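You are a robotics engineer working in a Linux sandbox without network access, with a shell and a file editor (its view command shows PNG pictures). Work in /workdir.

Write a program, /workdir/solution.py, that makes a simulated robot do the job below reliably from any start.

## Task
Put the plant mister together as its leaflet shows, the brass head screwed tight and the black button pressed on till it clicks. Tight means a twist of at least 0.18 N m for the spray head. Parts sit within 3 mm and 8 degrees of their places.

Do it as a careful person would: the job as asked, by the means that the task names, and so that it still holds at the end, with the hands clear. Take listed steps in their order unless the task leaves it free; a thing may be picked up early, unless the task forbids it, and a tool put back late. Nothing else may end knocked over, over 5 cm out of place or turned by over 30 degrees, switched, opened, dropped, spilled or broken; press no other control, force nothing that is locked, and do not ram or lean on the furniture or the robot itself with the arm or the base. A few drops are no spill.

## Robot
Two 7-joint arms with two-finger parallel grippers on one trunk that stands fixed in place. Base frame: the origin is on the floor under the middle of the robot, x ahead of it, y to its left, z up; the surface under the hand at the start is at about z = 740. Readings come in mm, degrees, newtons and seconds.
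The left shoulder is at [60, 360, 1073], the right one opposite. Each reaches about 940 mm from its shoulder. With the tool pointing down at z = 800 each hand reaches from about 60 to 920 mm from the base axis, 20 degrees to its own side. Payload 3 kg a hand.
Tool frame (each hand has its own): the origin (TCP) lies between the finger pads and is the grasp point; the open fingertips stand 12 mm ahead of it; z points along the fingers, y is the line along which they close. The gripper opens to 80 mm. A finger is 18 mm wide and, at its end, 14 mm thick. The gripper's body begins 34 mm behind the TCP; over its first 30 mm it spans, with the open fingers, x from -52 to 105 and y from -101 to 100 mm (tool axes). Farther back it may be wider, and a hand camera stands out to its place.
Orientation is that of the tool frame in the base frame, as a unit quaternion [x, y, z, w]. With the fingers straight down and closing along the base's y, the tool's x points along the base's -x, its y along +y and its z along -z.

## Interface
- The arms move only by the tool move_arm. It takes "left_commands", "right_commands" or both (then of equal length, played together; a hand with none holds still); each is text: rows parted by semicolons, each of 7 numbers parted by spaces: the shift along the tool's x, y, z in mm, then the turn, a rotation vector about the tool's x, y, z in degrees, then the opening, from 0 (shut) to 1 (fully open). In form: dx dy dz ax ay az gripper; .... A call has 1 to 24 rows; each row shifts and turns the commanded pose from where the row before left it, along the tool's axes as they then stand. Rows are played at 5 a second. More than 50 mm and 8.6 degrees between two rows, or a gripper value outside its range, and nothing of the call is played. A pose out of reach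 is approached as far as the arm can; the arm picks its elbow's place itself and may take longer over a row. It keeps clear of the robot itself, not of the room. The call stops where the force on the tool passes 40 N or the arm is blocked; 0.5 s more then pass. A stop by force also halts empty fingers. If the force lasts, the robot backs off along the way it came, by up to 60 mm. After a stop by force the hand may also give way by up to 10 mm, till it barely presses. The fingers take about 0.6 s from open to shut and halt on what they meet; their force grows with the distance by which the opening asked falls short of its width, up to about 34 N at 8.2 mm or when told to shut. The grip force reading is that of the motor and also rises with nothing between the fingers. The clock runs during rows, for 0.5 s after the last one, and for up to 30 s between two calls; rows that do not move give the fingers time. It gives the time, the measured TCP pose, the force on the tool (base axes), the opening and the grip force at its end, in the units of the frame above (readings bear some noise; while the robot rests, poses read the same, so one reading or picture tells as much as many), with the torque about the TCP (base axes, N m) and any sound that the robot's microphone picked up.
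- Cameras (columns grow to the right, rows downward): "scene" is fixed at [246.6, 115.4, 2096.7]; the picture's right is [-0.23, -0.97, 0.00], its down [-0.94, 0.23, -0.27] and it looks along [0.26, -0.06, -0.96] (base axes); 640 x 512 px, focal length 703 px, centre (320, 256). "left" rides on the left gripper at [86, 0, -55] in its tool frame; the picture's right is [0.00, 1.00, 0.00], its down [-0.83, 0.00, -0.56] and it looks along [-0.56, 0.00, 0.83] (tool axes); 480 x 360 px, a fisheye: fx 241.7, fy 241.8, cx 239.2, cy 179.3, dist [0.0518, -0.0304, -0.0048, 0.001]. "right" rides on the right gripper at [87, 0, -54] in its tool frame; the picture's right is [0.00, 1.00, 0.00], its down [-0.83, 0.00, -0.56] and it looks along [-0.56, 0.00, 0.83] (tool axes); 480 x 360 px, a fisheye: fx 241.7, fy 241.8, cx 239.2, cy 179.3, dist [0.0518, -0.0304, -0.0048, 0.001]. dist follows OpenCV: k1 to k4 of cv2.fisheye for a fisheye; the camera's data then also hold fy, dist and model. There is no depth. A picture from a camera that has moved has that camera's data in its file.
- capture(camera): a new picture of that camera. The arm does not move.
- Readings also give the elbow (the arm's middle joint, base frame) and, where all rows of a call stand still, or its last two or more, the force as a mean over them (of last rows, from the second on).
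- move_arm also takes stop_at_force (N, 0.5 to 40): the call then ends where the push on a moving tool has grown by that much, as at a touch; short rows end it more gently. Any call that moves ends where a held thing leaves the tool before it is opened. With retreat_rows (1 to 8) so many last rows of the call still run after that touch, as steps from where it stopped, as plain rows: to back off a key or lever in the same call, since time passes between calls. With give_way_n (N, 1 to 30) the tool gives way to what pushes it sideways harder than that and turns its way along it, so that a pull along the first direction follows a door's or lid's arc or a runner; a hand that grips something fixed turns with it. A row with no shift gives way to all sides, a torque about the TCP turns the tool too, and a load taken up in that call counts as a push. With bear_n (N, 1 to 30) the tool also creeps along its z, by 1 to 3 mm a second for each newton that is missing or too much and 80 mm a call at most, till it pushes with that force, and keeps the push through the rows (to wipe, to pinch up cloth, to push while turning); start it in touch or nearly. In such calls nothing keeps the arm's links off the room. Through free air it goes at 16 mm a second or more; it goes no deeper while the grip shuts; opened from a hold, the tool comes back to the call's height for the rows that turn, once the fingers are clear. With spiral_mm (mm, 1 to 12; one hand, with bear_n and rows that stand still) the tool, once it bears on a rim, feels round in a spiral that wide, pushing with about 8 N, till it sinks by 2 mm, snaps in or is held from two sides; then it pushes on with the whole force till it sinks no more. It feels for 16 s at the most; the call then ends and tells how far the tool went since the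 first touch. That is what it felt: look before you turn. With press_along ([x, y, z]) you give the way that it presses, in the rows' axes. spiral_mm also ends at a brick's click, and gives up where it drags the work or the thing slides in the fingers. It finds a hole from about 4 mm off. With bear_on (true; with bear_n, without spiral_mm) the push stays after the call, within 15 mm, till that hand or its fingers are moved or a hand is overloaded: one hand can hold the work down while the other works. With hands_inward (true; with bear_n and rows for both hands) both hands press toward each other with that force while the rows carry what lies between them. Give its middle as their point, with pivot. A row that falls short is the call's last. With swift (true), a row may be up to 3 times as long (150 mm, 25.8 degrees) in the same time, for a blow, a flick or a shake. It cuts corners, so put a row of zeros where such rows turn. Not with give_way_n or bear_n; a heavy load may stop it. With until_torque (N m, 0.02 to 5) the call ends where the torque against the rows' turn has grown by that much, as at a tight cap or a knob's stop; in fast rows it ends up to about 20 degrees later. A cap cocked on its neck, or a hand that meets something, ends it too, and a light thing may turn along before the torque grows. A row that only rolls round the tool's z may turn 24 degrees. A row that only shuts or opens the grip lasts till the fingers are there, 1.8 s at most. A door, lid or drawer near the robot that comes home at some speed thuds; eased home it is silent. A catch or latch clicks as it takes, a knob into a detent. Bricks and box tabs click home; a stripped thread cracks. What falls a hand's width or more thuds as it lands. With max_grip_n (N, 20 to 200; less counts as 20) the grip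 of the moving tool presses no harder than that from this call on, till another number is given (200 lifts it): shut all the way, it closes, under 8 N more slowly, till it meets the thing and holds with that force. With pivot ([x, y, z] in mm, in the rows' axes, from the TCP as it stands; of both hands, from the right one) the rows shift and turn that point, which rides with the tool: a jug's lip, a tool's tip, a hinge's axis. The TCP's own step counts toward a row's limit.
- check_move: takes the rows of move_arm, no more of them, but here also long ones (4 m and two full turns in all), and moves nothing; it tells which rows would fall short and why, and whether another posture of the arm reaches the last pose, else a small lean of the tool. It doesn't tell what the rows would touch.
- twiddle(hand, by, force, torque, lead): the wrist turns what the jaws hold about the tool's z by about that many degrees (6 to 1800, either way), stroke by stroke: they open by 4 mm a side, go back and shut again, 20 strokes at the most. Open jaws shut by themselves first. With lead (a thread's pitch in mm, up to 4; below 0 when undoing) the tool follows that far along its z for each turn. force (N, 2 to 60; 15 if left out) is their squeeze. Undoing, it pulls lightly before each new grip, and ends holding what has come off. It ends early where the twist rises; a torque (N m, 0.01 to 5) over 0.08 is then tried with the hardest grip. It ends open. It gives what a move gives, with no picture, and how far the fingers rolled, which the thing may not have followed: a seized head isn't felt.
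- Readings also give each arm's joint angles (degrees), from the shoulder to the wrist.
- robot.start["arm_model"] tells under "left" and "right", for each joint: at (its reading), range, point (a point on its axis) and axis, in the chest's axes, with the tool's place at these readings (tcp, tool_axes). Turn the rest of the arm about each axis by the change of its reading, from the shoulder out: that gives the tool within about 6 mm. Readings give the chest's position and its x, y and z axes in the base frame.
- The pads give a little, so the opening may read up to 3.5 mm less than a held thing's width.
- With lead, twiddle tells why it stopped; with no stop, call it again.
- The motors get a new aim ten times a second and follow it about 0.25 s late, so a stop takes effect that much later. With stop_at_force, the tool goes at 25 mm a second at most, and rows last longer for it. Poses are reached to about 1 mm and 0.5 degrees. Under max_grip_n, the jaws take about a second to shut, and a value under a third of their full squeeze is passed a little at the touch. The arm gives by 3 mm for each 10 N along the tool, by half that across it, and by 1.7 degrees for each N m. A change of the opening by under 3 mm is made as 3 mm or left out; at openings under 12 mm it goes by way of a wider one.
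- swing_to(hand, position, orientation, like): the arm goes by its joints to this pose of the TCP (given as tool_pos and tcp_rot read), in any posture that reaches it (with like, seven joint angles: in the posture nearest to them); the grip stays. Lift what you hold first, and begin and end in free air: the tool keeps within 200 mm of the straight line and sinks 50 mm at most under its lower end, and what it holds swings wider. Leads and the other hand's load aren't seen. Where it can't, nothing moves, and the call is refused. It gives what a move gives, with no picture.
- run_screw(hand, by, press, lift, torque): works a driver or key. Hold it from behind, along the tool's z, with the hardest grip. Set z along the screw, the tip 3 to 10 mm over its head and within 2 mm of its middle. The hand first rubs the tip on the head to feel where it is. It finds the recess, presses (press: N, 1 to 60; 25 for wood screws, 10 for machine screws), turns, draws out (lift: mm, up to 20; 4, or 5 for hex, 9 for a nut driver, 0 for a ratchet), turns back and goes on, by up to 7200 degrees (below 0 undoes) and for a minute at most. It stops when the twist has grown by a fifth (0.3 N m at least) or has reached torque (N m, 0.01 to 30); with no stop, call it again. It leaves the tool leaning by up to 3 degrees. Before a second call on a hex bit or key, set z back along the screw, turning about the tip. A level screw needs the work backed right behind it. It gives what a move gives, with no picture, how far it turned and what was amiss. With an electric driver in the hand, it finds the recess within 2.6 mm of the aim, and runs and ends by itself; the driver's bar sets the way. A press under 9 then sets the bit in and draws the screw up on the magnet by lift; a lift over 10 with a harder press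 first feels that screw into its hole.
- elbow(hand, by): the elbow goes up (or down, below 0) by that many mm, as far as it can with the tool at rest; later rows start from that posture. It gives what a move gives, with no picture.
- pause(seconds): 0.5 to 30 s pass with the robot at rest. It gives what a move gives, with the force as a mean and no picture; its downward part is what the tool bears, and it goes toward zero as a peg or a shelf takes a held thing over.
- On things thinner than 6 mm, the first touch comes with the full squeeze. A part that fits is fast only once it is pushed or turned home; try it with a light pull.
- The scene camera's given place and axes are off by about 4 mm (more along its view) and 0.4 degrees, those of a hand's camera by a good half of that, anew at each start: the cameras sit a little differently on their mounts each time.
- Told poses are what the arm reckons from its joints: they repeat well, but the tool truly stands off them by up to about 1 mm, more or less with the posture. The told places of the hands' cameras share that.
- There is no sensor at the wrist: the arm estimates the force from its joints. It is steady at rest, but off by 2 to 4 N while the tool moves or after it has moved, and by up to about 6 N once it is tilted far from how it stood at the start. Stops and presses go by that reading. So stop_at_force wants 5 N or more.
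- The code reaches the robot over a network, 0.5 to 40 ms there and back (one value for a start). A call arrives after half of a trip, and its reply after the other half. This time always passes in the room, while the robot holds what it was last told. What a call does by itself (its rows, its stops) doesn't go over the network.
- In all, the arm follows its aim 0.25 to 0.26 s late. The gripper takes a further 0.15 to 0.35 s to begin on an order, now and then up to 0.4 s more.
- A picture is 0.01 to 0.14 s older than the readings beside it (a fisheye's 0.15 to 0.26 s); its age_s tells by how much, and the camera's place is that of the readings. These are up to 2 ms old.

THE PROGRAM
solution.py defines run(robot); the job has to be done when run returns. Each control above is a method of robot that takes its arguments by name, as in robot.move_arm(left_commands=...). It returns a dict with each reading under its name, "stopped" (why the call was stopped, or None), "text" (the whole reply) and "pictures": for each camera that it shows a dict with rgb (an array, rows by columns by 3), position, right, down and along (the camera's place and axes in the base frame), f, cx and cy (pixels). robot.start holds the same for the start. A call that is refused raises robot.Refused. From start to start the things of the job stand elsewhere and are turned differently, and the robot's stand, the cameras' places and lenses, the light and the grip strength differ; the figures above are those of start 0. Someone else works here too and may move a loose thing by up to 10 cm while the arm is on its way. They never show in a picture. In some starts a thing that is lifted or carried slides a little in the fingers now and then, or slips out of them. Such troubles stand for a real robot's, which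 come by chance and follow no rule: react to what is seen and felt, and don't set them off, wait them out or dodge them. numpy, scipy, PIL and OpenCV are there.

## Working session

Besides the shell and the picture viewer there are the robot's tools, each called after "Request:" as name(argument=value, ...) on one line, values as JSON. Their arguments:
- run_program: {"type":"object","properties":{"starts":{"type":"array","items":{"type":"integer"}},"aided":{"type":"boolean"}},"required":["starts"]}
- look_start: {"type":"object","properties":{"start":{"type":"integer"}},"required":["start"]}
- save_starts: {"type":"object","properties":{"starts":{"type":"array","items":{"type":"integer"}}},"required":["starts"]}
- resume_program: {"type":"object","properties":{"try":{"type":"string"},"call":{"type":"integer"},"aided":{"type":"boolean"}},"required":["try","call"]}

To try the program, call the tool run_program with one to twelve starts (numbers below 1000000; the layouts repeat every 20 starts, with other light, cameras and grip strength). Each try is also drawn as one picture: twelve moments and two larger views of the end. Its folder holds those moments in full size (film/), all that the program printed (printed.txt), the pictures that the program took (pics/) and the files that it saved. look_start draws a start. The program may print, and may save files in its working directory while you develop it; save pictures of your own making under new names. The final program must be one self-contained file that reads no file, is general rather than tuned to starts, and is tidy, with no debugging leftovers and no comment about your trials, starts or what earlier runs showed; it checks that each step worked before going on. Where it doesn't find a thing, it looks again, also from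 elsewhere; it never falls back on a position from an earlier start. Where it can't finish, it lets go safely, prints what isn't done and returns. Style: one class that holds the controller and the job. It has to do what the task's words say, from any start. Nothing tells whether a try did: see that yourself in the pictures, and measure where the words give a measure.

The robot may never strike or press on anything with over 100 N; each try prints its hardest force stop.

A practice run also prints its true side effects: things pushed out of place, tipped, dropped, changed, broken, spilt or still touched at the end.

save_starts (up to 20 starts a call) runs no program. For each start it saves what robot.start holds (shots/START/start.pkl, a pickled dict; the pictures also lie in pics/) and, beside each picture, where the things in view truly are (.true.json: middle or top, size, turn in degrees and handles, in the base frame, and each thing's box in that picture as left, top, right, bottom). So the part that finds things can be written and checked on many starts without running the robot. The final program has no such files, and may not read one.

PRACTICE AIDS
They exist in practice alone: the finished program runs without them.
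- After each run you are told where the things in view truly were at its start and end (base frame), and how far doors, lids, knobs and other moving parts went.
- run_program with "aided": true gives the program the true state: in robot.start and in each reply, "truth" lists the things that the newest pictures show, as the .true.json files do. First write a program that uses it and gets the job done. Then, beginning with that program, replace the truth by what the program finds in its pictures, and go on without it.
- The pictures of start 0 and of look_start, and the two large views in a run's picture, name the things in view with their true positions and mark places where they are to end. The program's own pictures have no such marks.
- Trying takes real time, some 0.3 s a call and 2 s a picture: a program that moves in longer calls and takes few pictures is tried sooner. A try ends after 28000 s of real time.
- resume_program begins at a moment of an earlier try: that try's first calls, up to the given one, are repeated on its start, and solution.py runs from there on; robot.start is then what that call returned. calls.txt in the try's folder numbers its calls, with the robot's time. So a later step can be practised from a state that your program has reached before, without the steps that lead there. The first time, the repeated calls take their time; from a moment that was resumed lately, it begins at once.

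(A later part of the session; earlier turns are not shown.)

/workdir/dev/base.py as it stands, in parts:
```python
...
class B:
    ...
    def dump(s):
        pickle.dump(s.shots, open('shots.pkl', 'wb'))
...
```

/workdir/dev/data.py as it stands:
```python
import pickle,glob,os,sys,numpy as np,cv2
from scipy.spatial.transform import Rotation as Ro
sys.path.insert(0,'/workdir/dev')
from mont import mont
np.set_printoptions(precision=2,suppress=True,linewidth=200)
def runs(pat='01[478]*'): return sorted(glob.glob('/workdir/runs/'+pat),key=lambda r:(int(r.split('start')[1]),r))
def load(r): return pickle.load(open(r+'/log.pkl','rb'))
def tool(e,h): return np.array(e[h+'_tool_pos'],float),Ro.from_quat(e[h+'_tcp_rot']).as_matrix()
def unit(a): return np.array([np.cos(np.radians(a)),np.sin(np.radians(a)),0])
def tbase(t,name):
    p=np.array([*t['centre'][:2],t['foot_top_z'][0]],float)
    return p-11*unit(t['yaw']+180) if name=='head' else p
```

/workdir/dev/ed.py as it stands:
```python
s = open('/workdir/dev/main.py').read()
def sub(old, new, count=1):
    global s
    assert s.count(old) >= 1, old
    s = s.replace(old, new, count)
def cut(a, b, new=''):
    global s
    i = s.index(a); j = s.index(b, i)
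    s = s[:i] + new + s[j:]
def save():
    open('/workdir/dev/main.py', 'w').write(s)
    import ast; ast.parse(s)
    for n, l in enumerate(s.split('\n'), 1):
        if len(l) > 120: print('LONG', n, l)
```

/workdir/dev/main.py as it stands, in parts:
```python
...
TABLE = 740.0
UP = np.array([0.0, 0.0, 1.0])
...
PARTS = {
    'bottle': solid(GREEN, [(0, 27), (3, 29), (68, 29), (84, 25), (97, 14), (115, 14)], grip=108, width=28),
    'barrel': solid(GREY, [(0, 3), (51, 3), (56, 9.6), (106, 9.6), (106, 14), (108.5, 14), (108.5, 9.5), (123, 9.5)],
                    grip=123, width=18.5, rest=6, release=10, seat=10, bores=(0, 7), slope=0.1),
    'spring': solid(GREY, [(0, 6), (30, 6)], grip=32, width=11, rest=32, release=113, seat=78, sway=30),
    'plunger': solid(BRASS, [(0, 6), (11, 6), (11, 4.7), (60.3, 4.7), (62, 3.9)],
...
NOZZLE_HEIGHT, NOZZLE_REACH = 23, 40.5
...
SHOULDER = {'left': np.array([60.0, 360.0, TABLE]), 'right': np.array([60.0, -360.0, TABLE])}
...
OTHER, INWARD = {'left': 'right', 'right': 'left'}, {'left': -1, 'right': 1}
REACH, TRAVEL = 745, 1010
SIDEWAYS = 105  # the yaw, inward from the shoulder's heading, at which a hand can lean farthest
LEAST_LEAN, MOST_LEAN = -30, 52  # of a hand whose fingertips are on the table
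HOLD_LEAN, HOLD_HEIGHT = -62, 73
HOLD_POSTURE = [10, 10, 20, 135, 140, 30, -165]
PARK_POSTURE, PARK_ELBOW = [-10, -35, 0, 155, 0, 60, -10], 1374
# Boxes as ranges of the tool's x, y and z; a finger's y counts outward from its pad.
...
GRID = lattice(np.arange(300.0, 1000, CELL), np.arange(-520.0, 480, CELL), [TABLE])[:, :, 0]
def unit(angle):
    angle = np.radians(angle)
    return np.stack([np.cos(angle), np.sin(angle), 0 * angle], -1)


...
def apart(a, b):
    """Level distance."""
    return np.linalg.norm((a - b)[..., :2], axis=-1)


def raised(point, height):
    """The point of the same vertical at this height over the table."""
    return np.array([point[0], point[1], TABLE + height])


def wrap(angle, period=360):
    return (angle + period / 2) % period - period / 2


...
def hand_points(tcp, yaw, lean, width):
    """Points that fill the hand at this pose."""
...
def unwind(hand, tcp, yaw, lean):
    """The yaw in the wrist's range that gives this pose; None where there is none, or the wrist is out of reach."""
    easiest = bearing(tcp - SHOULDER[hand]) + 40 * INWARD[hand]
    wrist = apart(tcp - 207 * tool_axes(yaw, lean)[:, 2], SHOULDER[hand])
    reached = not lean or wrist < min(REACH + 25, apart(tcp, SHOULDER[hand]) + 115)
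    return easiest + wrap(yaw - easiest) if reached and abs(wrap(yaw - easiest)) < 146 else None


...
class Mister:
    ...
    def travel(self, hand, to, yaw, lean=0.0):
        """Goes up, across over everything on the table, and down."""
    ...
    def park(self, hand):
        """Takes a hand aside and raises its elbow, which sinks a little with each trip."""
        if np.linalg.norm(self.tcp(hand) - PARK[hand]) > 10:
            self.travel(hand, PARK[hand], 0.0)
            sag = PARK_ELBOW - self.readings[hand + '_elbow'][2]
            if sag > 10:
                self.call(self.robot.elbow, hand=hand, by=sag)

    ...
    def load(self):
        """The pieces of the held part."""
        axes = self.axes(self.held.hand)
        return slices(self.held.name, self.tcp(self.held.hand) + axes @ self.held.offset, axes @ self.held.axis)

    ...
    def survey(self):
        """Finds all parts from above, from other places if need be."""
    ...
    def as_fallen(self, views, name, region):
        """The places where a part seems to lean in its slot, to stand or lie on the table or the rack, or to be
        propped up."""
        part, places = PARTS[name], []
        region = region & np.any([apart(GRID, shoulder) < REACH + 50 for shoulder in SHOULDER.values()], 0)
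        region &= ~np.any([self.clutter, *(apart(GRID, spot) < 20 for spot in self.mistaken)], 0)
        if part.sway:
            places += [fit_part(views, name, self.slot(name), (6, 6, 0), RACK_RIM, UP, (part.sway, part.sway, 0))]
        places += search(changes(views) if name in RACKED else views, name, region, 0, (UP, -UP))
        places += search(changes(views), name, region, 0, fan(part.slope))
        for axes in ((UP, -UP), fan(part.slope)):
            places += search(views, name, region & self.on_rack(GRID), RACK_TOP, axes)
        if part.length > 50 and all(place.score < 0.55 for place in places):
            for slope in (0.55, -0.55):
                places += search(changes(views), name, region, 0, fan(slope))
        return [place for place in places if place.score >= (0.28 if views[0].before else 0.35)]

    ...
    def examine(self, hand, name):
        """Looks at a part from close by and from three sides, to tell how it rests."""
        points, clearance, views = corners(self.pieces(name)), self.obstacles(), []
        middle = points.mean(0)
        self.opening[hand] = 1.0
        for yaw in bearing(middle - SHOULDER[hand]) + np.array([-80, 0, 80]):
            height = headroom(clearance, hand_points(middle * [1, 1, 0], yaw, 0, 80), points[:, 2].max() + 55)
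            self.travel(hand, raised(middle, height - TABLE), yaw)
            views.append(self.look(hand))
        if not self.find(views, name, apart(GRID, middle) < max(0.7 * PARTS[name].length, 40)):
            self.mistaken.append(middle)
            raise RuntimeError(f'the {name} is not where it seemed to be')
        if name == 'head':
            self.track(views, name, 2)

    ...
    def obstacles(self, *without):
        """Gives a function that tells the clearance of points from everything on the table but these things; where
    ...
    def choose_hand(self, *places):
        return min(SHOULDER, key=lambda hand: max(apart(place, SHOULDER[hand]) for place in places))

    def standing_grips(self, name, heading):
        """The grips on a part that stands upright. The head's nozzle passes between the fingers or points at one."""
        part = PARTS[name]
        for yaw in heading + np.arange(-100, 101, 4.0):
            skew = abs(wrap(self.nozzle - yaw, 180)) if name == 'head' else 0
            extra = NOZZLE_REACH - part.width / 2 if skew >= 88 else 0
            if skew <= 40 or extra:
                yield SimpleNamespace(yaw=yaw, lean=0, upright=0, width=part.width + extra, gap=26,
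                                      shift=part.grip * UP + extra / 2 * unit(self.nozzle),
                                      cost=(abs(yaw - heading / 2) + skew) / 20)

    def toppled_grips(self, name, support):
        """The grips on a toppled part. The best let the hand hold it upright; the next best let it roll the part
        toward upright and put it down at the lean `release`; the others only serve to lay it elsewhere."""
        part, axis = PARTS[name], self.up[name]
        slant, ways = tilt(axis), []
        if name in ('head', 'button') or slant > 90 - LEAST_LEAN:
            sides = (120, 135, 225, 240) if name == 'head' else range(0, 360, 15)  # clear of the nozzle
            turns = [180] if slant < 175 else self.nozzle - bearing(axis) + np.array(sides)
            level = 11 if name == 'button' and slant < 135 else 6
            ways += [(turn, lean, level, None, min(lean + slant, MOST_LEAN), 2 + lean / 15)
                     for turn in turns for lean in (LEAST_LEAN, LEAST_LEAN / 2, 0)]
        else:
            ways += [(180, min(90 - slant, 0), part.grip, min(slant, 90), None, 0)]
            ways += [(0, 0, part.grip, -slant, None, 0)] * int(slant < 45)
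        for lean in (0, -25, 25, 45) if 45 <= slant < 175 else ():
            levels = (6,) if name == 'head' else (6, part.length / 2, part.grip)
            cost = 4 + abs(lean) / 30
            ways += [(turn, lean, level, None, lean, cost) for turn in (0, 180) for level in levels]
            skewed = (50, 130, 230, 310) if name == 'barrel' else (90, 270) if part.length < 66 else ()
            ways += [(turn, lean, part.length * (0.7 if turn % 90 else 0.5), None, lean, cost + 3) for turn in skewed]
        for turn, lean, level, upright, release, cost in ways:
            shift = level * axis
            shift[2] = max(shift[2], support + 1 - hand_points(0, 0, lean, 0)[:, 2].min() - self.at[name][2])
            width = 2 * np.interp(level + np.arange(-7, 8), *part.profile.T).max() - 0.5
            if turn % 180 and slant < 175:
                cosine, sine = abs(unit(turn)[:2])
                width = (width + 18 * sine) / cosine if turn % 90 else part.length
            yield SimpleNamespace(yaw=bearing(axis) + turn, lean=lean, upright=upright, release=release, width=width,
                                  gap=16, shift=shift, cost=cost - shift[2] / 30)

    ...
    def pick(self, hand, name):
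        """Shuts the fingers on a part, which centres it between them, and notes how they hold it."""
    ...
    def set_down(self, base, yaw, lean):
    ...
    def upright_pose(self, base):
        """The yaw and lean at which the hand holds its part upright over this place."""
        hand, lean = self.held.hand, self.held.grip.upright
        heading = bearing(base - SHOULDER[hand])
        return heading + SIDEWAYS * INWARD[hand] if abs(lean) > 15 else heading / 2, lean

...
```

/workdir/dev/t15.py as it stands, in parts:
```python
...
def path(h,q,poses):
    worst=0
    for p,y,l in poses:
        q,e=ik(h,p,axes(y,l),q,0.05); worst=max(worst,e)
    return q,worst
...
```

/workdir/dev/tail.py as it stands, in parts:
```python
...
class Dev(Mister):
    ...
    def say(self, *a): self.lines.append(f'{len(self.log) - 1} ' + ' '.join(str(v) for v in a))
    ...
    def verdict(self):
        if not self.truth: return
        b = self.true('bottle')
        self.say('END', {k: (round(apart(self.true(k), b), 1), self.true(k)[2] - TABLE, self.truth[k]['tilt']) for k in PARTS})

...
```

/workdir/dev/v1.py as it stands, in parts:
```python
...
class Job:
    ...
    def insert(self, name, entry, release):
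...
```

```bash
cd /workdir/dev; python3 - <<'E'
from ed import *
sub("""    reached = not lean or wrist < min(REACH + 25, apart(tcp, SHOULDER[hand]) + 115)
""","""    reached = wrist < min(REACH + 30, apart(tcp, SHOULDER[hand]) + 115)
""")
sub("apart(GRID, shoulder) < REACH + 50 for","apart(GRID, shoulder) < REACH + 100 for")
sub("""        middle = points.mean(0)
        self.opening[hand] = 1.0
""","""        middle = points.mean(0)
        spot = middle + (SHOULDER[hand] - middle) * max(1 - REACH / apart(middle, SHOULDER[hand]), 0)
        self.opening[hand] = 1.0
""")
sub("hand_points(middle * [1, 1, 0], yaw, 0, 80), points[:, 2].max() + 55)","hand_points(spot * [1, 1, 0], yaw, 0, 80), points[:, 2].max() + 55)")
sub("self.travel(hand, raised(middle, height - TABLE), yaw)","self.travel(hand, raised(spot, height - TABLE), yaw)")
cut("    def standing_grips(self","    def toppled_grips(",'''    def standing_grips(self, name, heading):
        """The grips on a part that stands upright. The head's nozzle passes between the fingers or points at one.
        A leaning hand reaches farther."""
        part = PARTS[name]
        for yaw, lean in product(heading + np.arange(-100, 101, 4.0), (0, FAR_LEAN)):
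            skew = abs(wrap(self.nozzle - yaw, 180)) if name == 'head' else 0
            extra = NOZZLE_REACH - part.width / 2 if skew >= 88 else 0
            if skew <= 40 or extra:
                yield SimpleNamespace(yaw=yaw, lean=lean, upright=lean, width=part.width + extra, gap=26,
                                      shift=(part.grip - lean / 8) * UP + extra / 2 * unit(self.nozzle),
                                      cost=(abs(yaw - heading / 2) + skew) / 20 - lean)

''')
sub("LEAST_LEAN, MOST_LEAN = -30, 52  # of a hand whose fingertips are on the table\n","LEAST_LEAN, FAR_LEAN, MOST_LEAN = -30, -20, 52  # of a hand whose fingertips are on the table\n")
sub("return heading + SIDEWAYS * INWARD[hand] if abs(lean) > 15 else heading / 2, lean","return heading / 2 if FAR_LEAN <= lean <= 15 else heading + SIDEWAYS * INWARD[hand], lean")
sub("PARK_ELBOW = [-10, -35, 0, 155, 0, 60, -10], 1374","PARK_ELBOW = [-10, -35, 0, 155, 0, 60, -10], 1368")
sub("if sag > 10:","if sag > 15:")
save()
E
cat > far.py <<'E'


class Far(Dev):
    force = False
    def standing_grips(self, name, heading):
        for g in super().standing_grips(name, heading):
            if not self.force or g.lean and abs(g.yaw - heading) < 30: yield g
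    def choose_grip(self, hand, name):
        g = super().choose_grip(hand, name); self.say('grip', hand, name, round(g.yaw), g.lean, 'room', round(g.room), 'reach', round(apart(self.at[name], SHOULDER[hand]))); return g
    def assemble(self):
        self.survey(); self.force = True
        for name in FAR:
            hand = self.choose_hand(self.at[name])
            try: self.pick(hand, name)
            except RuntimeError as e: print('skip', name, e); continue
            clearance = self.obstacles(name); best = None
            for a in range(-30, 31, 3):
                spot = SHOULDER[hand] + DIST * unit(a); yaw = a
                room = clearance(np.vstack([hand_points(raised(spot, 16), yaw, -20, 80), raised(spot, 10) + 45 * unit(np.arange(0, 360, 20))]))
                if -280 < spot[1] < 300 and (best is None or room - abs(a) / 10 > best[0]): best = room - abs(a) / 10, spot, yaw
            print(name, best)
            g = self.held.grip.yaw
            if best[0] < 8: self.set_down(self.at[name], g, -20)
            else:
                self.set_down(best[1], best[2], -20)
                if name == 'head': self.nozzle += best[2] - g
            self.handled.discard(name); self.park(hand)
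        self.force = False
        super().assemble()
    def screw(self):
        if not PEEK: self.tight = True; return
        super().screw()

def run(robot):
    job = Far(robot)
    try:
        job.run()
        job.verdict()
    finally:
        pickle.dump(job.log, open('log.pkl', 'wb'))
        open('dev.txt', 'w').write('\n'.join(job.lines) + '\n')
E
cd ..; cat > mkfar.sh <<'E'
#!/bin/sh
cat /workdir/dev/main.py /workdir/dev/tail.py /workdir/dev/far.py > /workdir/solution.py
echo "PEEK = False; $1" >> /workdir/solution.py
E
chmod +x mkfar.sh; ./mkfar.sh "FAR=['button','head']; DIST=815; PEEK=True"
```

```text
(no output)
```

Request:
run_program(starts=[1,13,8], aided=true)

```text
start 1: the program ran to its end; ended at 228 s after 101 calls; force stops 1, the hardest at 40 N; side effects: none; picture: runs/045_start1/film.png
truly, at the start (base frame, mm): mister bottle middle [600.0, 149.0, 797.0], turned -120.0 degrees; pump barrel middle [724.0, 272.0, 807.0], turned -70.0 degrees; pump spring middle [739.0, 225.0, 788.0], turned -70.0 degrees; pump plunger middle [756.0, 178.0, 793.0], turned -70.0 degrees; spray head middle [722.0, -47.0, 756.0], turned -161.0 degrees; thumb button middle [789.0, -202.0, 748.0], turned -87.0 degrees; corner post middle [587.0, -360.0, 819.0], turned 0.0 degrees; pump parts holder middle [739.0, 225.0, 761.0], turned -70.0 degrees; corner post middle [587.0, -410.0, 819.0], turned -90.0 degrees
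truly, at the end (base frame, mm): mister bottle middle [600.0, 149.0, 797.0], turned -120.0 degrees; pump barrel middle [724.0, 272.0, 807.0], turned -70.0 degrees; pump spring middle [739.0, 225.0, 788.0], turned -70.0 degrees; pump plunger middle [756.0, 178.0, 793.0], turned -70.0 degrees; spray head middle [776.0, 54.0, 757.0], turned -145.0 degrees; corner post middle [587.0, -460.0, 819.0], turned -90.0 degrees; corner post middle [587.0, -510.0, 819.0], turned 180.0 degrees; corner post middle [587.0, -410.0, 819.0], turned -90.0 degrees; corner post middle [587.0, -360.0, 819.0], turned 0.0 degrees; post holder middle [587.0, -435.0, 753.0], turned -90.0 degrees; clear pane middle [737.0, -501.0, 803.0], turned 0.0 degrees; clear pane middle [737.0, -457.0, 803.0], turned 0.0 degrees; clear pane middle [737.0, -413.0, 803.0], turned 0.0 degrees; clear pane middle [737.0, -369.0, 803.0], turned 0.0 degrees
button (np.float64(15.681450061025963), array([765.8,  47.5, 740. ]), 30)
head (np.float64(15.681450061025963), array([765.8,  47.5, 740. ]), 30)
Stopped: the button is nowhere to be seen. Not done: the barrel put in, the spring put in, the plunger put in, the head put on, the head screwed tight, the button clicked on.

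start 13: the program ran to its end; ended at 486 s after 352 calls; force stops 0; side effects: none; picture: runs/045_start13/film.png
truly, at the start (base frame, mm): mister bottle middle [611.0, -92.0, 797.0], turned 124.0 degrees; pump barrel middle [780.0, 151.0, 807.0], turned -109.0 degrees; pump spring middle [763.0, 105.0, 788.0], turned -109.0 degrees; pump plunger middle [747.0, 57.0, 793.0], turned -109.0 degrees; spray head middle [786.0, -256.0, 756.0], turned 15.0 degrees; thumb button middle [774.0, -132.0, 748.0], turned 98.0 degrees; pump parts holder middle [763.0, 105.0, 761.0], turned -109.0 degrees; corner post middle [587.0, -460.0, 819.0], turned 0.0 degrees; mister leaflet middle [971.0, -5.0, 873.0], turned -85.0 degrees; corner post middle [587.0, -510.0, 819.0], turned -90.0 degrees; clear pane middle [737.0, -469.0, 803.0], turned 0.0 degrees; corner post middle [587.0, -560.0, 819.0], turned -90.0 degrees; clear pane middle [737.0, -513.0, 803.0], turned 0.0 degrees
truly, at the end (base frame, mm): mister bottle middle [616.0, -85.0, 797.0], turned -84.0 degrees; pump plunger middle [616.0, -85.0, 881.0], turned 34.0 degrees; spray head middle [626.0, -90.0, 861.0], turned 157.0 degrees; thumb button middle [616.0, -85.0, 911.0], turned 102.0 degrees; corner post middle [587.0, -460.0, 819.0], turned 0.0 degrees; corner post middle [587.0, -510.0, 819.0], turned -90.0 degrees; corner post middle [587.0, -560.0, 819.0], turned -90.0 degrees; corner post middle [587.0, -610.0, 819.0], turned 180.0 degrees; post holder middle [587.0, -535.0, 753.0], turned -90.0 degrees; clear pane middle [737.0, -469.0, 803.0], turned 0.0 degrees; clear pane middle [737.0, -513.0, 803.0], turned 0.0 degrees; clear pane middle [737.0, -557.0, 803.0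], turned 0.0 degrees
button (np.float64(6.339914508460391), array([ 835.1, -108.2,  740. ]), 18)
head (np.float64(10.074416320605048), array([ 870.5, -274.8,  740. ]), 6)
The mister is put together.

start 8: the program ran to its end; ended at 507 s after 365 calls; force stops 0; side effects: none; picture: runs/045_start8/film.png
truly, at the start (base frame, mm): mister bottle middle [668.0, 62.0, 797.0], turned -125.0 degrees; pump barrel middle [741.0, 259.0, 807.0], turned -105.0 degrees; pump spring middle [727.0, 212.0, 788.0], turned -105.0 degrees; pump plunger middle [714.0, 164.0, 793.0], turned -105.0 degrees; spray head middle [531.0, -107.0, 756.0], turned -113.0 degrees; thumb button middle [577.0, -3.0, 748.0], turned -99.0 degrees; corner post middle [587.0, -360.0, 819.0], turned 0.0 degrees; corner post middle [587.0, -410.0, 819.0], turned -90.0 degrees; clear pane middle [737.0, -369.0, 803.0], turned 0.0 degrees; pump parts holder middle [727.0, 212.0, 761.0], turned -105.0 degrees; clear pane middle [737.0, -413.0, 803.0], turned 0.0 degrees; corner post middle [587.0, -460.0, 819.0], turned -90.0 degrees; post holder middle [587.0, -435.0, 753.0], turned -90.0 degrees; clear pane middle [737.0, -457.0, 803.0], turned 0.0 degrees; corner post middle [587.0, -510.0, 819.0], turned -180.0 degrees; pane holder middle [737.0, -435.0, 753.0], turned -90.0 degrees
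truly, at the end (base frame, mm): mister bottle middle [669.0, 77.0, 797.0], turned 83.0 degrees; pump plunger middle [669.0, 77.0, 881.0], turned 87.0 degrees; spray head middle [680.0, 77.0, 861.0], turned 178.0 degrees; thumb button middle [669.0, 77.0, 911.0], turned -100.0 degrees; corner post middle [587.0, -460.0, 819.0], turned -90.0 degrees; corner post middle [587.0, -510.0, 819.0], turned -180.0 degrees; corner post middle [587.0, -410.0, 819.0], turned -90.0 degrees; corner post middle [587.0, -360.0, 819.0], turned 0.0 degrees; post holder middle [587.0, -435.0, 753.0], turned -90.0 degrees; clear pane middle [737.0, -501.0, 803.0], turned 0.0 degrees; clear pane middle [737.0, -457.0, 803.0], turned 0.0 degrees; clear pane middle [737.0, -413.0, 803.0], turned 0.0 degrees; clear pane middle [737.0, -369.0, 803.0], turned 0.0 degrees
button (np.float64(3.3712271250821892), array([786.2,  10. , 740. ]), 27)
head (np.float64(3.3712271250821892), array([786.2,  10. , 740. ]), 27)
The mister is put together.
```

```bash
cd /workdir; grep -E "grip|pick|aim|lowered|twist|END" runs/045_start13/dev.txt | cut -c1-150 | sed -n 1,40p | grep -E "head|button|twist"; python3 - <<'E'
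s=open('/workdir/dev/far.py').read()
s=s.replace("raised(spot, 10) + 45 * unit(np.arange(0, 360, 20))]","*[raised(spot, 10) + d * unit(np.arange(0, 360, 20)) for d in (0, 20, 40)]]")
s=s.replace("        self.force = False\n        super().assemble()","        self.force = ALL\n        super().assemble()")
s=s.replace("if not self.force or g.lean and abs(g.yaw - heading) < 30: yield g","if not self.force or g.lean and abs(g.yaw - heading) < 45: yield g")
open('/workdir/dev/far.py','w').write(s)
E
./mkfar.sh "FAR=['button']; DIST=820; PEEK=True; ALL=True"
```

```text
14 grip right button 46 -20 room 26 reach 749
25 pick right button w 23.9 inhand err [ 0.1 -1.6 -0. ]
33 grip right head 4 -20 room 30 reach 743
44 pick right head w 37.0 inhand err [-0.  -1.8 -0.1]
144 grip right head 6 -20 room 23 reach 814
149 grip right head 10 -20 room 25 reach 816
159 pick right head w 36.5 inhand err [ 0.8 -1.6 -0.4]
163 aim head err [ 0.2 -1.6] inhand err [ 0.5 -1.3 -0.2]
166 lowered head calls 3 stops 0
316 twist 0.45 calls 27 head went 5.0 grip 33.2 h 105.0
323 grip right button 10 0 room 30 reach 749
334 pick right button w 23.8 inhand err [-1. -2.  0.]
338 aim button err [ 0.4 -1.6] inhand err [-0.6 -1.6  0.4]
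342 lowered button calls 4 stops 0
```

Request:
run_program(starts=[1,13,10,14,2], aided=true)

```text
start 1: the program ran to its end; ended at 514 s after 358 calls; force stops 0; side effects: none; picture: runs/046_start1/film.png
truly, at the start (base frame, mm): mister bottle middle [600.0, 149.0, 797.0], turned -120.0 degrees; pump barrel middle [724.0, 272.0, 807.0], turned -70.0 degrees; pump spring middle [739.0, 225.0, 788.0], turned -70.0 degrees; pump plunger middle [756.0, 178.0, 793.0], turned -70.0 degrees; spray head middle [722.0, -47.0, 756.0], turned -161.0 degrees; thumb button middle [789.0, -202.0, 748.0], turned -87.0 degrees; corner post middle [587.0, -360.0, 819.0], turned 0.0 degrees; pump parts holder middle [739.0, 225.0, 761.0], turned -70.0 degrees; corner post middle [587.0, -410.0, 819.0], turned -90.0 degrees
truly, at the end (base frame, mm): mister bottle middle [616.0, 163.0, 797.0], turned -141.0 degrees; pump plunger middle [616.0, 164.0, 881.0], turned -84.0 degrees; spray head middle [627.0, 163.0, 861.0], turned 177.0 degrees; thumb button middle [616.0, 164.0, 911.0], turned -134.0 degrees; corner post middle [587.0, -460.0, 819.0], turned -90.0 degrees; corner post middle [587.0, -510.0, 819.0], turned 180.0 degrees; corner post middle [587.0, -410.0, 819.0], turned -90.0 degrees; corner post middle [587.0, -360.0, 819.0], turned 0.0 degrees; post holder middle [587.0, -435.0, 753.0], turned -90.0 degrees; clear pane middle [737.0, -501.0, 803.0], turned 0.0 degrees; clear pane middle [737.0, -457.0, 803.0], turned 0.0 degrees; clear pane middle [737.0, -413.0, 803.0], turned 0.0 degrees; clear pane middle [737.0, -369.0, 803.0], turned 0.0 degrees
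button (np.float64(16.30799860518823), array([ 869.9, -231.7,  740. ]), 9)
The mister is put together.

start 13: the program ran to its end; ended at 691 s after 407 calls; force stops 0; side effects: none; picture: runs/046_start13/film.png
truly, at the start (base frame, mm): mister bottle middle [611.0, -92.0, 797.0], turned 124.0 degrees; pump barrel middle [780.0, 151.0, 807.0], turned -109.0 degrees; pump spring middle [763.0, 105.0, 788.0], turned -109.0 degrees; pump plunger middle [747.0, 57.0, 793.0], turned -109.0 degrees; spray head middle [786.0, -256.0, 756.0], turned 15.0 degrees; thumb button middle [774.0, -132.0, 748.0], turned 98.0 degrees; pump parts holder middle [763.0, 105.0, 761.0], turned -109.0 degrees; corner post middle [587.0, -460.0, 819.0], turned 0.0 degrees; mister leaflet middle [971.0, -5.0, 873.0], turned -85.0 degrees; corner post middle [587.0, -510.0, 819.0], turned -90.0 degrees; clear pane middle [737.0, -469.0, 803.0], turned 0.0 degrees; corner post middle [587.0, -560.0, 819.0], turned -90.0 degrees; clear pane middle [737.0, -513.0, 803.0], turned 0.0 degrees
truly, at the end (base frame, mm): mister bottle middle [611.0, -92.0, 797.0], turned 124.0 degrees; pump barrel middle [610.0, -92.0, 811.0], turned -120.0 degrees; pump plunger middle [609.0, -92.0, 881.0], turned -111.0 degrees; spray head middle [545.0, -285.0, 754.0], turned 113.0 degrees; thumb button middle [773.0, -131.0, 748.0], turned 98.0 degrees; corner post middle [587.0, -460.0, 819.0], turned 0.0 degrees; corner post middle [587.0, -510.0, 819.0], turned -90.0 degrees; corner post middle [587.0, -560.0, 819.0], turned -90.0 degrees; post holder middle [587.0, -535.0, 753.0], turned -90.0 degrees; clear pane middle [737.0, -469.0, 803.0], turned 0.0 degrees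; corner post middle [587.0, -610.0, 819.0], turned 180.0 degrees; clear pane middle [737.0, -513.0, 803.0], turned 0.0 degrees; clear pane middle [737.0, -557.0, 803.0], turned 0.0 degrees; pane holder middle [737.0, -535.0, 753.0], turned -90.0 degrees; clear pane middle [737.0, -601.0, 803.0], turned 0.0 degrees
button (np.float64(6.691138096207429), array([ 839.9, -106.6,  740. ]), 18)
Trying again: the right hand was stopped: stopped in row 7 (right hand): the held thing left the tool; the commanded pose is now the measured one.
Trying again: the right hand was stopped: stopped in row 2 (right hand): the held thing left the tool; the commanded pose is now the measured one.
Trying again: the right hand was stopped: stopped in row 3 (right hand): the held thing left the tool; the commanded pose is now the measured one.
Trying again: the right hand fell 32 mm short.
Trying again: the right hand fell 7 mm short.
Trying again: the right hand fell 7 mm short.
Trying again: the right hand fell 7 mm short.
Stopped: the right hand was stopped: stopped in row 1 (right hand): the held thing left the tool; the commanded pose is now the measured one. Not done: the head put on, the head screwed tight, the button clicked on.
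The hands are not clear: the right hand fell 230 mm short.

start 10: the program ran to its end; ended at 547 s after 400 calls; force stops 0; side effects: none; picture: runs/046_start10/film.png
truly, at the start (base frame, mm): mister bottle middle [670.0, 92.0, 797.0], turned 178.0 degrees; pump barrel middle [593.0, 268.0, 807.0], turned -64.0 degrees; pump spring middle [614.0, 223.0, 788.0], turned -64.0 degrees; pump plunger middle [636.0, 178.0, 793.0], turned -64.0 degrees; spray head middle [733.0, -164.0, 756.0], turned 79.0 degrees; thumb button middle [756.0, -10.0, 748.0], turned -79.0 degrees; corner post middle [587.0, -310.0, 819.0], turned 0.0 degrees; corner post middle [587.0, -360.0, 819.0], turned -90.0 degrees; corner post middle [587.0, -410.0, 819.0], turned -90.0 degrees; clear pane middle [737.0, -319.0, 803.0], turned 0.0 degrees; post holder middle [587.0, -385.0, 753.0], turned -90.0 degrees; corner post middle [587.0, -460.0, 819.0], turned 180.0 degrees; clear pane middle [737.0, -363.0, 803.0], turned 0.0 degrees; clear pane middle [737.0, -407.0, 803.0], turned 0.0 degrees; pump parts holder middle [614.0, 223.0, 761.0], turned -64.0 degrees; pane holder middle [737.0, -385.0, 753.0], turned -90.0 degrees
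truly, at the end (base frame, mm): mister bottle middle [606.0, 29.0, 797.0], turned -64.0 degrees; pump plunger middle [606.0, 28.0, 881.0], turned 55.0 degrees; spray head middle [617.0, 26.0, 861.0], turned 167.0 degrees; thumb button middle [606.0, 28.0, 911.0], turned -132.0 degrees; corner post middle [587.0, -460.0, 819.0], turned 180.0 degrees; corner post middle [587.0, -410.0, 819.0], turned -90.0 degrees; corner post middle [587.0, -360.0, 819.0], turned -90.0 degrees; corner post middle [587.0, -310.0, 819.0], turned 0.0 degrees; post holder middle [587.0, -385.0, 753.0], turned -90.0 degrees; clear pane middle [737.0, -451.0, 803.0], turned 0.0 degrees; clear pane middle [737.0, -407.0, 803.0], turned 0.0 degrees; clear pane middle [737.0, -363.0, 803.0], turned 0.0 degrees
button (np.float64(4.874593529219569), array([790.6,  12.3, 740. ]), 27)
Trying again: the right hand was stopped: stopped in row 1 (right hand): the arm was blocked (forearm on something outside); the commanded pose is now the measured one.
Trying again: the right hand was stopped: stopped in row 1 (right hand): the arm was blocked (forearm on something outside); the commanded pose is now the measured one.
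The mister is put together.

start 14: the program ran to its end; ended at 495 s after 341 calls; force stops 0; side effects: none; picture: runs/046_start14/film.png
truly, at the start (base frame, mm): mister bottle middle [537.0, -45.0, 797.0], turned 9.0 degrees; pump barrel middle [724.0, 162.0, 807.0], turned -78.0 degrees; pump spring middle [732.0, 114.0, 788.0], turned -78.0 degrees; pump plunger middle [742.0, 65.0, 793.0], turned -78.0 degrees; spray head middle [595.0, -218.0, 756.0], turned 157.0 degrees; thumb button middle [630.0, -56.0, 748.0], turned 60.0 degrees; corner post middle [587.0, -410.0, 819.0], turned 0.0 degrees; corner post middle [587.0, -460.0, 819.0], turned -90.0 degrees; corner post middle [587.0, -510.0, 819.0], turned -90.0 degrees; pump parts holder middle [732.0, 114.0, 761.0], turned -78.0 degrees; corner post middle [587.0, -560.0, 819.0], turned -180.0 degrees; post holder middle [587.0, -485.0, 753.0], turned -90.0 degrees; clear pane middle [737.0, -419.0, 803.0], turned 0.0 degrees; clear pane middle [737.0, -463.0, 803.0], turned 0.0 degrees; clear pane middle [737.0, -507.0, 803.0], turned 0.0 degrees
truly, at the end (base frame, mm): mister bottle middle [561.0, -24.0, 797.0], turned -26.0 degrees; pump plunger middle [561.0, -24.0, 881.0], turned -133.0 degrees; spray head middle [571.0, -30.0, 861.0], turned 150.0 degrees; thumb button middle [561.0, -24.0, 911.0], turned 76.0 degrees; corner post middle [587.0, -460.0, 819.0], turned -90.0 degrees; corner post middle [587.0, -510.0, 819.0], turned -90.0 degrees; corner post middle [587.0, -410.0, 819.0], turned 0.0 degrees; corner post middle [587.0, -560.0, 819.0], turned -180.0 degrees; post holder middle [587.0, -485.0, 753.0], turned -90.0 degrees; clear pane middle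 [737.0, -463.0, 803.0], turned 0.0 degrees; clear pane middle [737.0, -507.0, 803.0], turned 0.0 degrees; clear pane middle [737.0, -419.0, 803.0], turned 0.0 degrees; clear pane middle [737.0, -551.0, 803.0], turned 0.0 degrees
button (np.float64(8.714913053176678), array([825.5, -66.1, 740. ]), 21)
The mister is put together.

start 2: the program ran to its end; ended at 474 s after 348 calls; force stops 0; side effects: none; picture: runs/046_start2/film.png
truly, at the start (base frame, mm): mister bottle middle [626.0, -205.0, 797.0], turned -109.0 degrees; pump barrel middle [649.0, -22.0, 807.0], turned -86.0 degrees; pump spring middle [651.0, -71.0, 788.0], turned -86.0 degrees; pump plunger middle [654.0, -121.0, 793.0], turned -86.0 degrees; spray head middle [550.0, -299.0, 756.0], turned 178.0 degrees; thumb button middle [561.0, -68.0, 748.0], turned 161.0 degrees; corner post middle [487.0, -510.0, 819.0], turned 0.0 degrees; corner post middle [487.0, -560.0, 819.0], turned -90.0 degrees; pump parts holder middle [651.0, -71.0, 761.0], turned -86.0 degrees; corner post middle [487.0, -610.0, 819.0], turned -90.0 degrees; clear pane middle [637.0, -519.0, 803.0], turned 0.0 degrees; post holder middle [487.0, -585.0, 753.0], turned -90.0 degrees; corner post middle [487.0, -660.0, 819.0], turned -180.0 degrees; clear pane middle [637.0, -563.0, 803.0], turned 0.0 degrees; clear pane middle [637.0, -607.0, 803.0], turned 0.0 degrees; pane holder middle [637.0, -585.0, 753.0], turned -90.0 degrees
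truly, at the end (base frame, mm): mister bottle middle [512.0, -173.0, 797.0], turned -162.0 degrees; pump plunger middle [512.0, -173.0, 881.0], turned -146.0 degrees; spray head middle [522.0, -178.0, 861.0], turned 151.0 degrees; thumb button middle [512.0, -173.0, 911.0], turned 147.0 degrees; corner post middle [487.0, -510.0, 819.0], turned 0.0 degrees; corner post middle [487.0, -560.0, 819.0], turned -90.0 degrees; corner post middle [487.0, -610.0, 819.0], turned -90.0 degrees; corner post middle [487.0, -660.0, 819.0], turned -180.0 degrees; post holder middle [487.0, -585.0, 753.0], turned -90.0 degrees; clear pane middle [637.0, -519.0, 803.0], turned 0.0 degrees; clear pane middle [637.0, -563.0, 803.0], turned 0.0 degrees; clear pane middle [637.0, -607.0, 803.0], turned 0.0 degrees; clear pane middle [637.0, -651.0, 803.0], turned 0.0 degrees; pane holder middle [637.0, -585.0, 753.0], turned -90.0 degrees
button (np.float64(-95.0), array([770.1,  50. , 740. ]), 30)
The mister is put together.
```

```bash
cd /workdir/dev; python3 - <<'E'
from t5 import *
L=load('/workdir/runs/046_start10')
for i,e in enumerate(L):
    if e['stopped'] and 'forearm' in e['stopped']:
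        for k in (i-2,i-1,i): print(k,L[k]['tag'][-60:],L[k]['right_tool_pos'],L[k]['right_elbow'],L[k]['right_joint angles'],L[k]['state']['yaw'])
E
grep -E "find|grip |pick|lowered" ../runs/046_start13/dev.txt | tail -n +10 | cut -c1-140; python3 - <<'E'
import sys; sys.path.insert(0,'/workdir/dev')
from t5 import *
L=load('/workdir/runs/046_start13')
for i,e in enumerate(L):
    if e['stopped'] or 'out of reach' in (e['text'] or '') and i>130: print(i,e['tag'][-50:],e['right_tool_pos'],np.round(e['right_joint angles']).astype(int),round(e['state']['yaw']['right']),(e['stopped'] or '')[30:70])
E
```

```text
324 fit_on/fit_on/take/pick/pick/reach_for/look [755.2, -10.6, 801.4] [317.9, -196.9, 1189.9] [34.8, 54.5, -9.3, 83.1, 5.1, 23.6, 11.4] {'left': 0.0, 'right': np.float64(14.785945478821645)}
325 fit_on/fit_on/take/pick/pick/reach_for/look [755.2, -10.6, 801.4] [317.9, -196.9, 1189.9] [34.8, 54.5, -9.3, 83.1, 5.1, 23.6, 11.4] {'left': 0.0, 'right': np.float64(14.785945478821645)}
326 fit_on/fit_on/take/pick/pick/move/glide [760.9, -4.4, 796.0] [321.0, -196.0, 1180.1] [34.6, 56.4, -9.0, 81.0, 5.3, 22.3, 11.7] {'left': 0.0, 'right': np.float64(14.785945478821645)}
352 fit_on/fit_on/take/pick/pick/reach_for/look [755.4, -9.4, 801.4] [324.9, -210.9, 1192.0] [30.4, 54.1, -4.2, 83.3, 7.5, 22.7, -4.7] {'left': np.float64(0.11493621395879927), 'right': np.float64(26.94026738202777)}
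353 fit_on/fit_on/take/pick/pick/reach_for/look [755.4, -9.4, 801.4] [324.9, -210.9, 1192.0] [30.4, 54.1, -4.2, 83.3, 7.5, 22.7, -4.7] {'left': np.float64(0.11493621395879927), 'right': np.float64(26.94026738202777)}
354 fit_on/fit_on/take/pick/pick/move/glide [756.1, -8.5, 788.4] [328.9, -210.0, 1182.0] [30.2, 55.9, -3.9, 82.0, 7.6, 22.2, -4.7] {'left': np.float64(0.11493621395879927), 'right': np.float64(26.94026738202777)}
108 pick left plunger w 9.0 inhand err [ 2.6  0.7 -0.9]
115 lowered plunger calls 3 stops 0
122 grip right head 4 -20 room 30 reach 743
133 pick right head w 37.0 inhand err [ 0.2 -1.8 -0.2]
152 find head 4 True tilt 180 b 0 true 180 err [ -5.4 -14.2   0.1] at [ 847. -188.  756.]
166 find head 3 True tilt 180 b 0 true 180 err [ -5.2 -12.    0.1] at [ 847. -188.  756.]
166 grip right head yaw -56 lean -30 upright None release 52 w 37 room -1
166 grip right head -56 -30 room -1 reach 798
172 pick right head w 36.5 inhand err [-17.9  -1.  -26.8]
193 find head 4 True tilt 180 b 0 true 180 err [ -5.2 -14.1   0.1] at [ 847. -188.  756.]
207 find head 3 True tilt 180 b 0 true 180 err [ -4.8 -11.8   0.1] at [ 847. -188.  756.]
207 grip right head yaw -58 lean -30 upright None release 52 w 37 room -1
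207 grip right head -58 -30 room -1 reach 798
213 pick right head w 36.5 inhand err [-17.5  -0.9 -26.9]
234 find head 4 True tilt 180 b 0 true 180 err [4.9 7.7 0.1] at [ 599. -258.  756.]
248 find head 3 True tilt 180 b 0 true 180 err [6.4 7.8 0.1] at [ 599. -258.  756.]
248 grip right head yaw -6 lean -30 upright None release 52 w 37 room 24
248 grip right head -6 -30 room 24 reach 556
254 pick right head w 36.5 inhand err [-16.1  -1.2 -27.8]
282 find head 4 True tilt 180 b 0 true 180 err [4.9 8.1 0.1] at [ 548. -263.  756.]
296 find head 3 True tilt 180 b 0 true 180 err [6.9 7.4 0.1] at [ 548. -263.  756.]
296 grip right head yaw -6 lean -30 upright None release 52 w 37 room 30
296 grip right head -6 -30 room 30 reach 506
302 pick right head w 36.5 inhand err [-16.5  -0.7 -27.6]
329 find head 4 True tilt 180 b 0 true 180 err [4.2 8.7 0.1] at [ 549. -264.  756.]
343 find head 3 True tilt 180 b 0 true 180 err [5.9 8.  0.1] at [ 549. -264.  756.]
343 grip right head yaw -6 lean -30 upright None release 52 w 37 room 30
343 grip right head -6 -30 room 30 reach 506
349 pick right head w 36.5 inhand err [-15.6  -0.9 -28. ]
379 find head 4 True tilt 180 b 0 true 180 err [4.4 8.5 0.1] at [ 550. -264.  756.]
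393 find head 3 True tilt 180 b 0 true 180 err [6.1 7.8 0.1] at [ 550. -264.  756.]
393 grip right head yaw -6 lean -30 upright None release 52 w 37 room 30
393 grip right head -6 -30 room 30 reach 507
399 pick right head w 36.5 inhand err [-16.7  -0.8 -27.4]
134 fit_on/fit_on/aim/carry/move/glide [796.2, -255.6, 906.1] [  3  37   6  97 -10  26  11] 4  the held thing left the tool; the comma
173 t_on/fit_on/take/lay_out/set_down/carry/move/glide [841.4, -200.8, 799.7] [ 23  64 -11  62 -26  49  92] -56  the held thing left the tool; the comma
216 t_on/fit_on/take/lay_out/set_down/carry/move/glide [584.4, -253.8, 814.2] [-60  66  67 116 -42  58 -94] 101  the held thing left the tool; the comma
220 clear_hands/park [380.5, -480.1, 1050.5] [-162   44  144  154  -27   66    2] 0 
256 t_on/fit_on/take/lay_out/set_down/carry/move/glide [591.0, -251.7, 784.6] [-164  -40  158  126  -75  -33   41] -6 
257 t_on/fit_on/take/lay_out/set_down/carry/move/glide [590.6, -250.8, 785.4] [-164  -40  158  125  -77  -33   42] 41 
262 clear_hands/set_down/glide [555.1, -255.5, 765.7] [-129  -41  142  144  -20  -27   52] -6  the force on the tool changed by as muc
304 t_on/fit_on/take/lay_out/set_down/carry/move/glide [557.0, -255.7, 785.6] [-164  -36  159  136  -65  -33   29] -6 
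305 t_on/fit_on/take/lay_out/set_down/carry/move/glide [557.1, -253.8, 785.6] [-163  -37  158  133  -72  -33   33] 40 
310 clear_hands/set_down/glide [554.7, -256.2, 766.1] [-130  -41  144  145  -16  -28   48] -6  the force on the tool changed by as muc
351 t_on/fit_on/take/lay_out/set_down/carry/move/glide [557.3, -255.6, 784.3] [-164  -36  159  136  -65  -33   29] -6 
352 t_on/fit_on/take/lay_out/set_down/carry/move/glide [557.2, -253.9, 785.7] [-164  -37  158  132  -73  -33   34] 40 
357 clear_hands/set_down/glide [556.2, -256.7, 766.3] [-130  -41  144  145  -16  -28   48] -6  the force on the tool changed by as muc
401 t_on/fit_on/take/lay_out/set_down/carry/move/glide [558.2, -255.9, 785.3] [-164  -36  159  135  -66  -33   30] -6 
402 t_on/fit_on/take/lay_out/set_down/carry/move/glide [558.5, -253.7, 786.9] [-164  -36  159  132  -74  -32   35] 40 
403 clear_hands/set_down/carry/move/glide [558.5, -253.7, 787.2] [-164  -36  159  132  -74  -32   35] 44  the held thing left the tool; the comma
405 clear_hands/park/travel/move/glide [557.5, -253.3, 947.6] [-164  -17  160  121 -128  -33   92] 44 
406 clear_hands/park/travel/move/glide [517.2, -302.0, 968.1] [-163   -9  159  124 -148  -33  118] 44 
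407 clear_hands/park/travel/move/glide [510.6, -309.3, 969.3] [-161   -8  156  126 -150  -32  120] 34 
```

```bash
cd /workdir/dev; cat > t41.py <<'E'
from t5 import *
import glob,os,sys
from scipy.spatial.transform import Rotation as Ro
def wrist(e,h,am):
    a=am[h]; p=np.array(a['point'][5],float); ax=np.array(a['axis'][5],float)
    for k in range(4,-1,-1):
        R=Ro.from_rotvec(np.array(a['axis'][k])*np.radians(e[h+'_joint angles'][k]-a['at'][k])); p=R.apply(p-a['point'][k])+a['point'][k]; ax=R.apply(ax)
    return p+[0,0,1073],ax
import pickle
am=pickle.load(open('/workdir/shots/0/start.pkl','rb'))['arm_model']
if __name__=='__main__':
  for r in sorted(sum([glob.glob(f'/workdir/runs/{p}_start*') for p in sys.argv[1:]],[])):
    if not os.path.exists(r+'/log.pkl'): continue
    L=load(r); best=None; T={}
    for i,e in enumerate(L):
        T.update(e['truth'])
        if 'plunger' in e['stack'] and 'pick' in e['tag']:
            for h in ('left','right'):
                w,ax=wrist(e,h,am); top=np.array([*T['bottle']['centre'][:2],912.]); d=top-w; s=d@ax; rad=np.linalg.norm(d-s*ax)
                score=np.hypot(rad,max(abs(s)-100,0))
                if best is None or score<best[0]: best=(score,i,h,round(s),round(rad),round(d[2]),e['truth'].get('plunger',{}).get('centre'),(e['stopped'] or '')[20:60])
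    if best and best[0]<85: print(os.path.basename(r),*best[1:])
E
python3 t41.py 032 033 034 035 036 037 040 042 046;python3 - <<'E'
import sys; sys.path.insert(0,'/workdir/dev')
from t5 import *
L=load('/workdir/runs/046_start13')
for i in range(214,222): e=L[i]; print(i,e['tag'][-50:],e['right_tool_pos'],np.round(e['right_joint angles']).astype(int),e['right_elbow'])
E
```

```text
032_start22 299 right -97 57 -48 [531.0, -176.0, 881.0] 
032_start43 145 left 127 76 -67 [485.0, 132.0, 881.0] 
032_start45 120 left 155 57 -55 [519.0, 181.0, 881.0] 
033_start49 271 right -102 53 -48 [578.0, -140.0, 881.0] 
033_start50 244 left -31 52 -48 [619.0, 20.0, 881.0] 
033_start51 215 right 57 49 -49 [546.0, -19.0, 880.0] 
033_start53 222 right 102 65 -47 [611.0, -93.0, 881.0] 
034_start51 166 right 84 51 -48 [547.0, -19.0, 881.0] 
034_start56 351 right 152 42 -6 [519.0, -40.0, 881.0] 
037_start65 141 left 136 56 -55 [499.0, 180.0, 881.0] 
037_start68 309 left 71 72 -49 [683.0, 74.0, 881.0] 
037_start69 317 right -121 49 -48 [584.0, -137.0, 881.0] 
040_start70 291 right 86 50 -50 [633.0, 24.0, 881.0] 
040_start71 285 right 78 51 -49 [558.0, -5.0, 881.0] 
040_start73 271 right 77 67 -48 [624.0, -88.0, 881.0] 
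040_start74 284 right 43 50 -48 [548.0, -36.0, 881.0] 
040_start78 119 left -117 60 -55 [498.0, 0.0, 881.0] 
040_start80 353 left -112 50 -48 [612.0, -24.0, 881.0] 
040_start82 336 right -94 52 -49 [514.0, -177.0, 881.0] 
040_start99 334 right 3 66 -49 [551.0, -179.0, 881.0] 
042_start11 164 right 98 51 -49 [547.0, -20.0, 880.0] 
046_start10 326 right 89 50 -45 [609.0, 30.0, 881.0] ght hand): the arm was blocked (forearm 
046_start13 170 right 130 40 -56 [610.0, -91.0, 881.0] 
046_start14 323 right 119 75 -14 [561.0, -25.0, 881.0] 
046_start2 330 right -70 60 -9 [511.0, -174.0, 881.0] 
214 t_on/fit_on/take/lay_out/set_down/carry/move/glide [842.3, -200.2, 814.0] [ 33  67 -28  62  -6  49  84] [349.0, -218.9, 1130.9]
215 t_on/fit_on/take/lay_out/set_down/carry/move/glide [616.2, -247.1, 813.9] [-60  65  65 118 -42  44 -75] [276.9, -582.0, 1174.1]
216 t_on/fit_on/take/lay_out/set_down/carry/move/glide [584.4, -253.8, 814.2] [-60  66  67 116 -42  58 -94] [276.0, -585.0, 1170.0]
217 clear_hands/jaws [584.5, -253.6, 814.1] [-60  66  67 116 -42  58 -94] [275.8, -583.8, 1170.0]
218 clear_hands/park/travel/move/glide [584.2, -254.2, 1009.8] [-70  56  88 114 -28  74 -92] [229.0, -578.1, 1248.1]
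219 clear_hands/park/travel/move/glide [380.2, -480.0, 1050.7] [-146   55  131  153  -40   75   14] [-94.0, -540.0, 1298.0]
220 clear_hands/park [380.5, -480.1, 1050.5] [-162   44  144  154  -27   66    2] [-89.0, -460.9, 1346.0]
221 clear_hands/jaws [380.4, -480.4, 1050.5] [-162   44  144  154  -27   66    2] [-89.2, -461.2, 1344.9]
```

```bash
cd /workdir; sed -n 218,224p runs/046_start13/calls.txt | cut -c1-100; cat > solution.py <<'E'
import numpy as np
def run(robot):
    print(robot.start['right_joint angles'], robot.start['right_tool_pos'])
    P=[-10, -35, 0, 155, 0, 60, -10]
    for pos in ([380,-480,1050],[380,-480,1150],[480,-420,1100],[580,-400,1080]):
        try:
            r=robot.swing_to(hand='right',position=pos,orientation=[0,1,0,0],like=P)
            print(pos,'ok',r['time'],r['right_joint angles'],r['right_tool_pos'],r['stopped'],r['text'][-300:].split('right_elbow')[-1])
            if abs(r['right_joint angles'][0])<40: break
        except robot.Refused as e: print(pos,'refused',e)
E
```

```text
218 370.5 s move_arm
219 374.2 s move_arm
220 375.3 s elbow
221 376.1 s move_arm
222 378.7 s move_arm
223 379.7 s pause
224 379.7 s capture
```

Request:
resume_program(try="046_start13", call=221)

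```text
start 13: the program ran to its end; ended at 382 s after 1 calls; force stops 0; side effects: none; picture: runs/047_start13/film.png
truly, at the start (base frame, mm): mister bottle middle [611.0, -92.0, 797.0], turned 124.0 degrees; pump barrel middle [780.0, 151.0, 807.0], turned -109.0 degrees; pump spring middle [763.0, 105.0, 788.0], turned -109.0 degrees; pump plunger middle [747.0, 57.0, 793.0], turned -109.0 degrees; spray head middle [786.0, -256.0, 756.0], turned 15.0 degrees; thumb button middle [774.0, -132.0, 748.0], turned 98.0 degrees; pump parts holder middle [763.0, 105.0, 761.0], turned -109.0 degrees; corner post middle [587.0, -460.0, 819.0], turned 0.0 degrees; mister leaflet middle [971.0, -5.0, 873.0], turned -85.0 degrees; corner post middle [587.0, -510.0, 819.0], turned -90.0 degrees; clear pane middle [737.0, -469.0, 803.0], turned 0.0 degrees; corner post middle [587.0, -560.0, 819.0], turned -90.0 degrees; clear pane middle [737.0, -513.0, 803.0], turned 0.0 degrees
truly, at the end (base frame, mm): mister bottle middle [611.0, -92.0, 797.0], turned 124.0 degrees; pump barrel middle [610.0, -92.0, 811.0], turned -120.0 degrees; pump spring middle [611.0, -92.0, 834.0], turned -87.0 degrees; pump plunger middle [609.0, -92.0, 881.0], turned -111.0 degrees; spray head middle [599.0, -258.0, 756.0], turned 54.0 degrees; thumb button middle [773.0, -131.0, 748.0], turned 98.0 degrees; corner post middle [587.0, -460.0, 819.0], turned 0.0 degrees; corner post middle [587.0, -510.0, 819.0], turned -90.0 degrees; corner post middle [587.0, -560.0, 819.0], turned -90.0 degrees; corner post middle [587.0, -610.0, 819.0], turned 180.0 degrees; post holder middle [587.0, -535.0, 753.0], turned -90.0 degrees; clear pane middle [737.0, -469.0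, 803.0], turned 0.0 degrees; clear pane middle [737.0, -513.0, 803.0], turned 0.0 degrees; clear pane middle [737.0, -557.0, 803.0], turned 0.0 degrees
[-161.5, 44.4, 143.7, 154.5, -27.1, 66.4, 2.2] [380.6, -480.4, 1050.8]
[380, -480, 1050] ok 381.7 [-14.1, -36.4, -6.1, 156.0, -4.4, 60.4, -16.9] [380.1, -479.5, 1050.2] None : [-59.9, -339.0, 1376.0]
chest position: [0.0, -0.0, 1073.1]
chest axes: [[1.0, 0.0, 0.0], [0.0, 1.0, 0.0], [0.0, 0.0, 1.0]]
```

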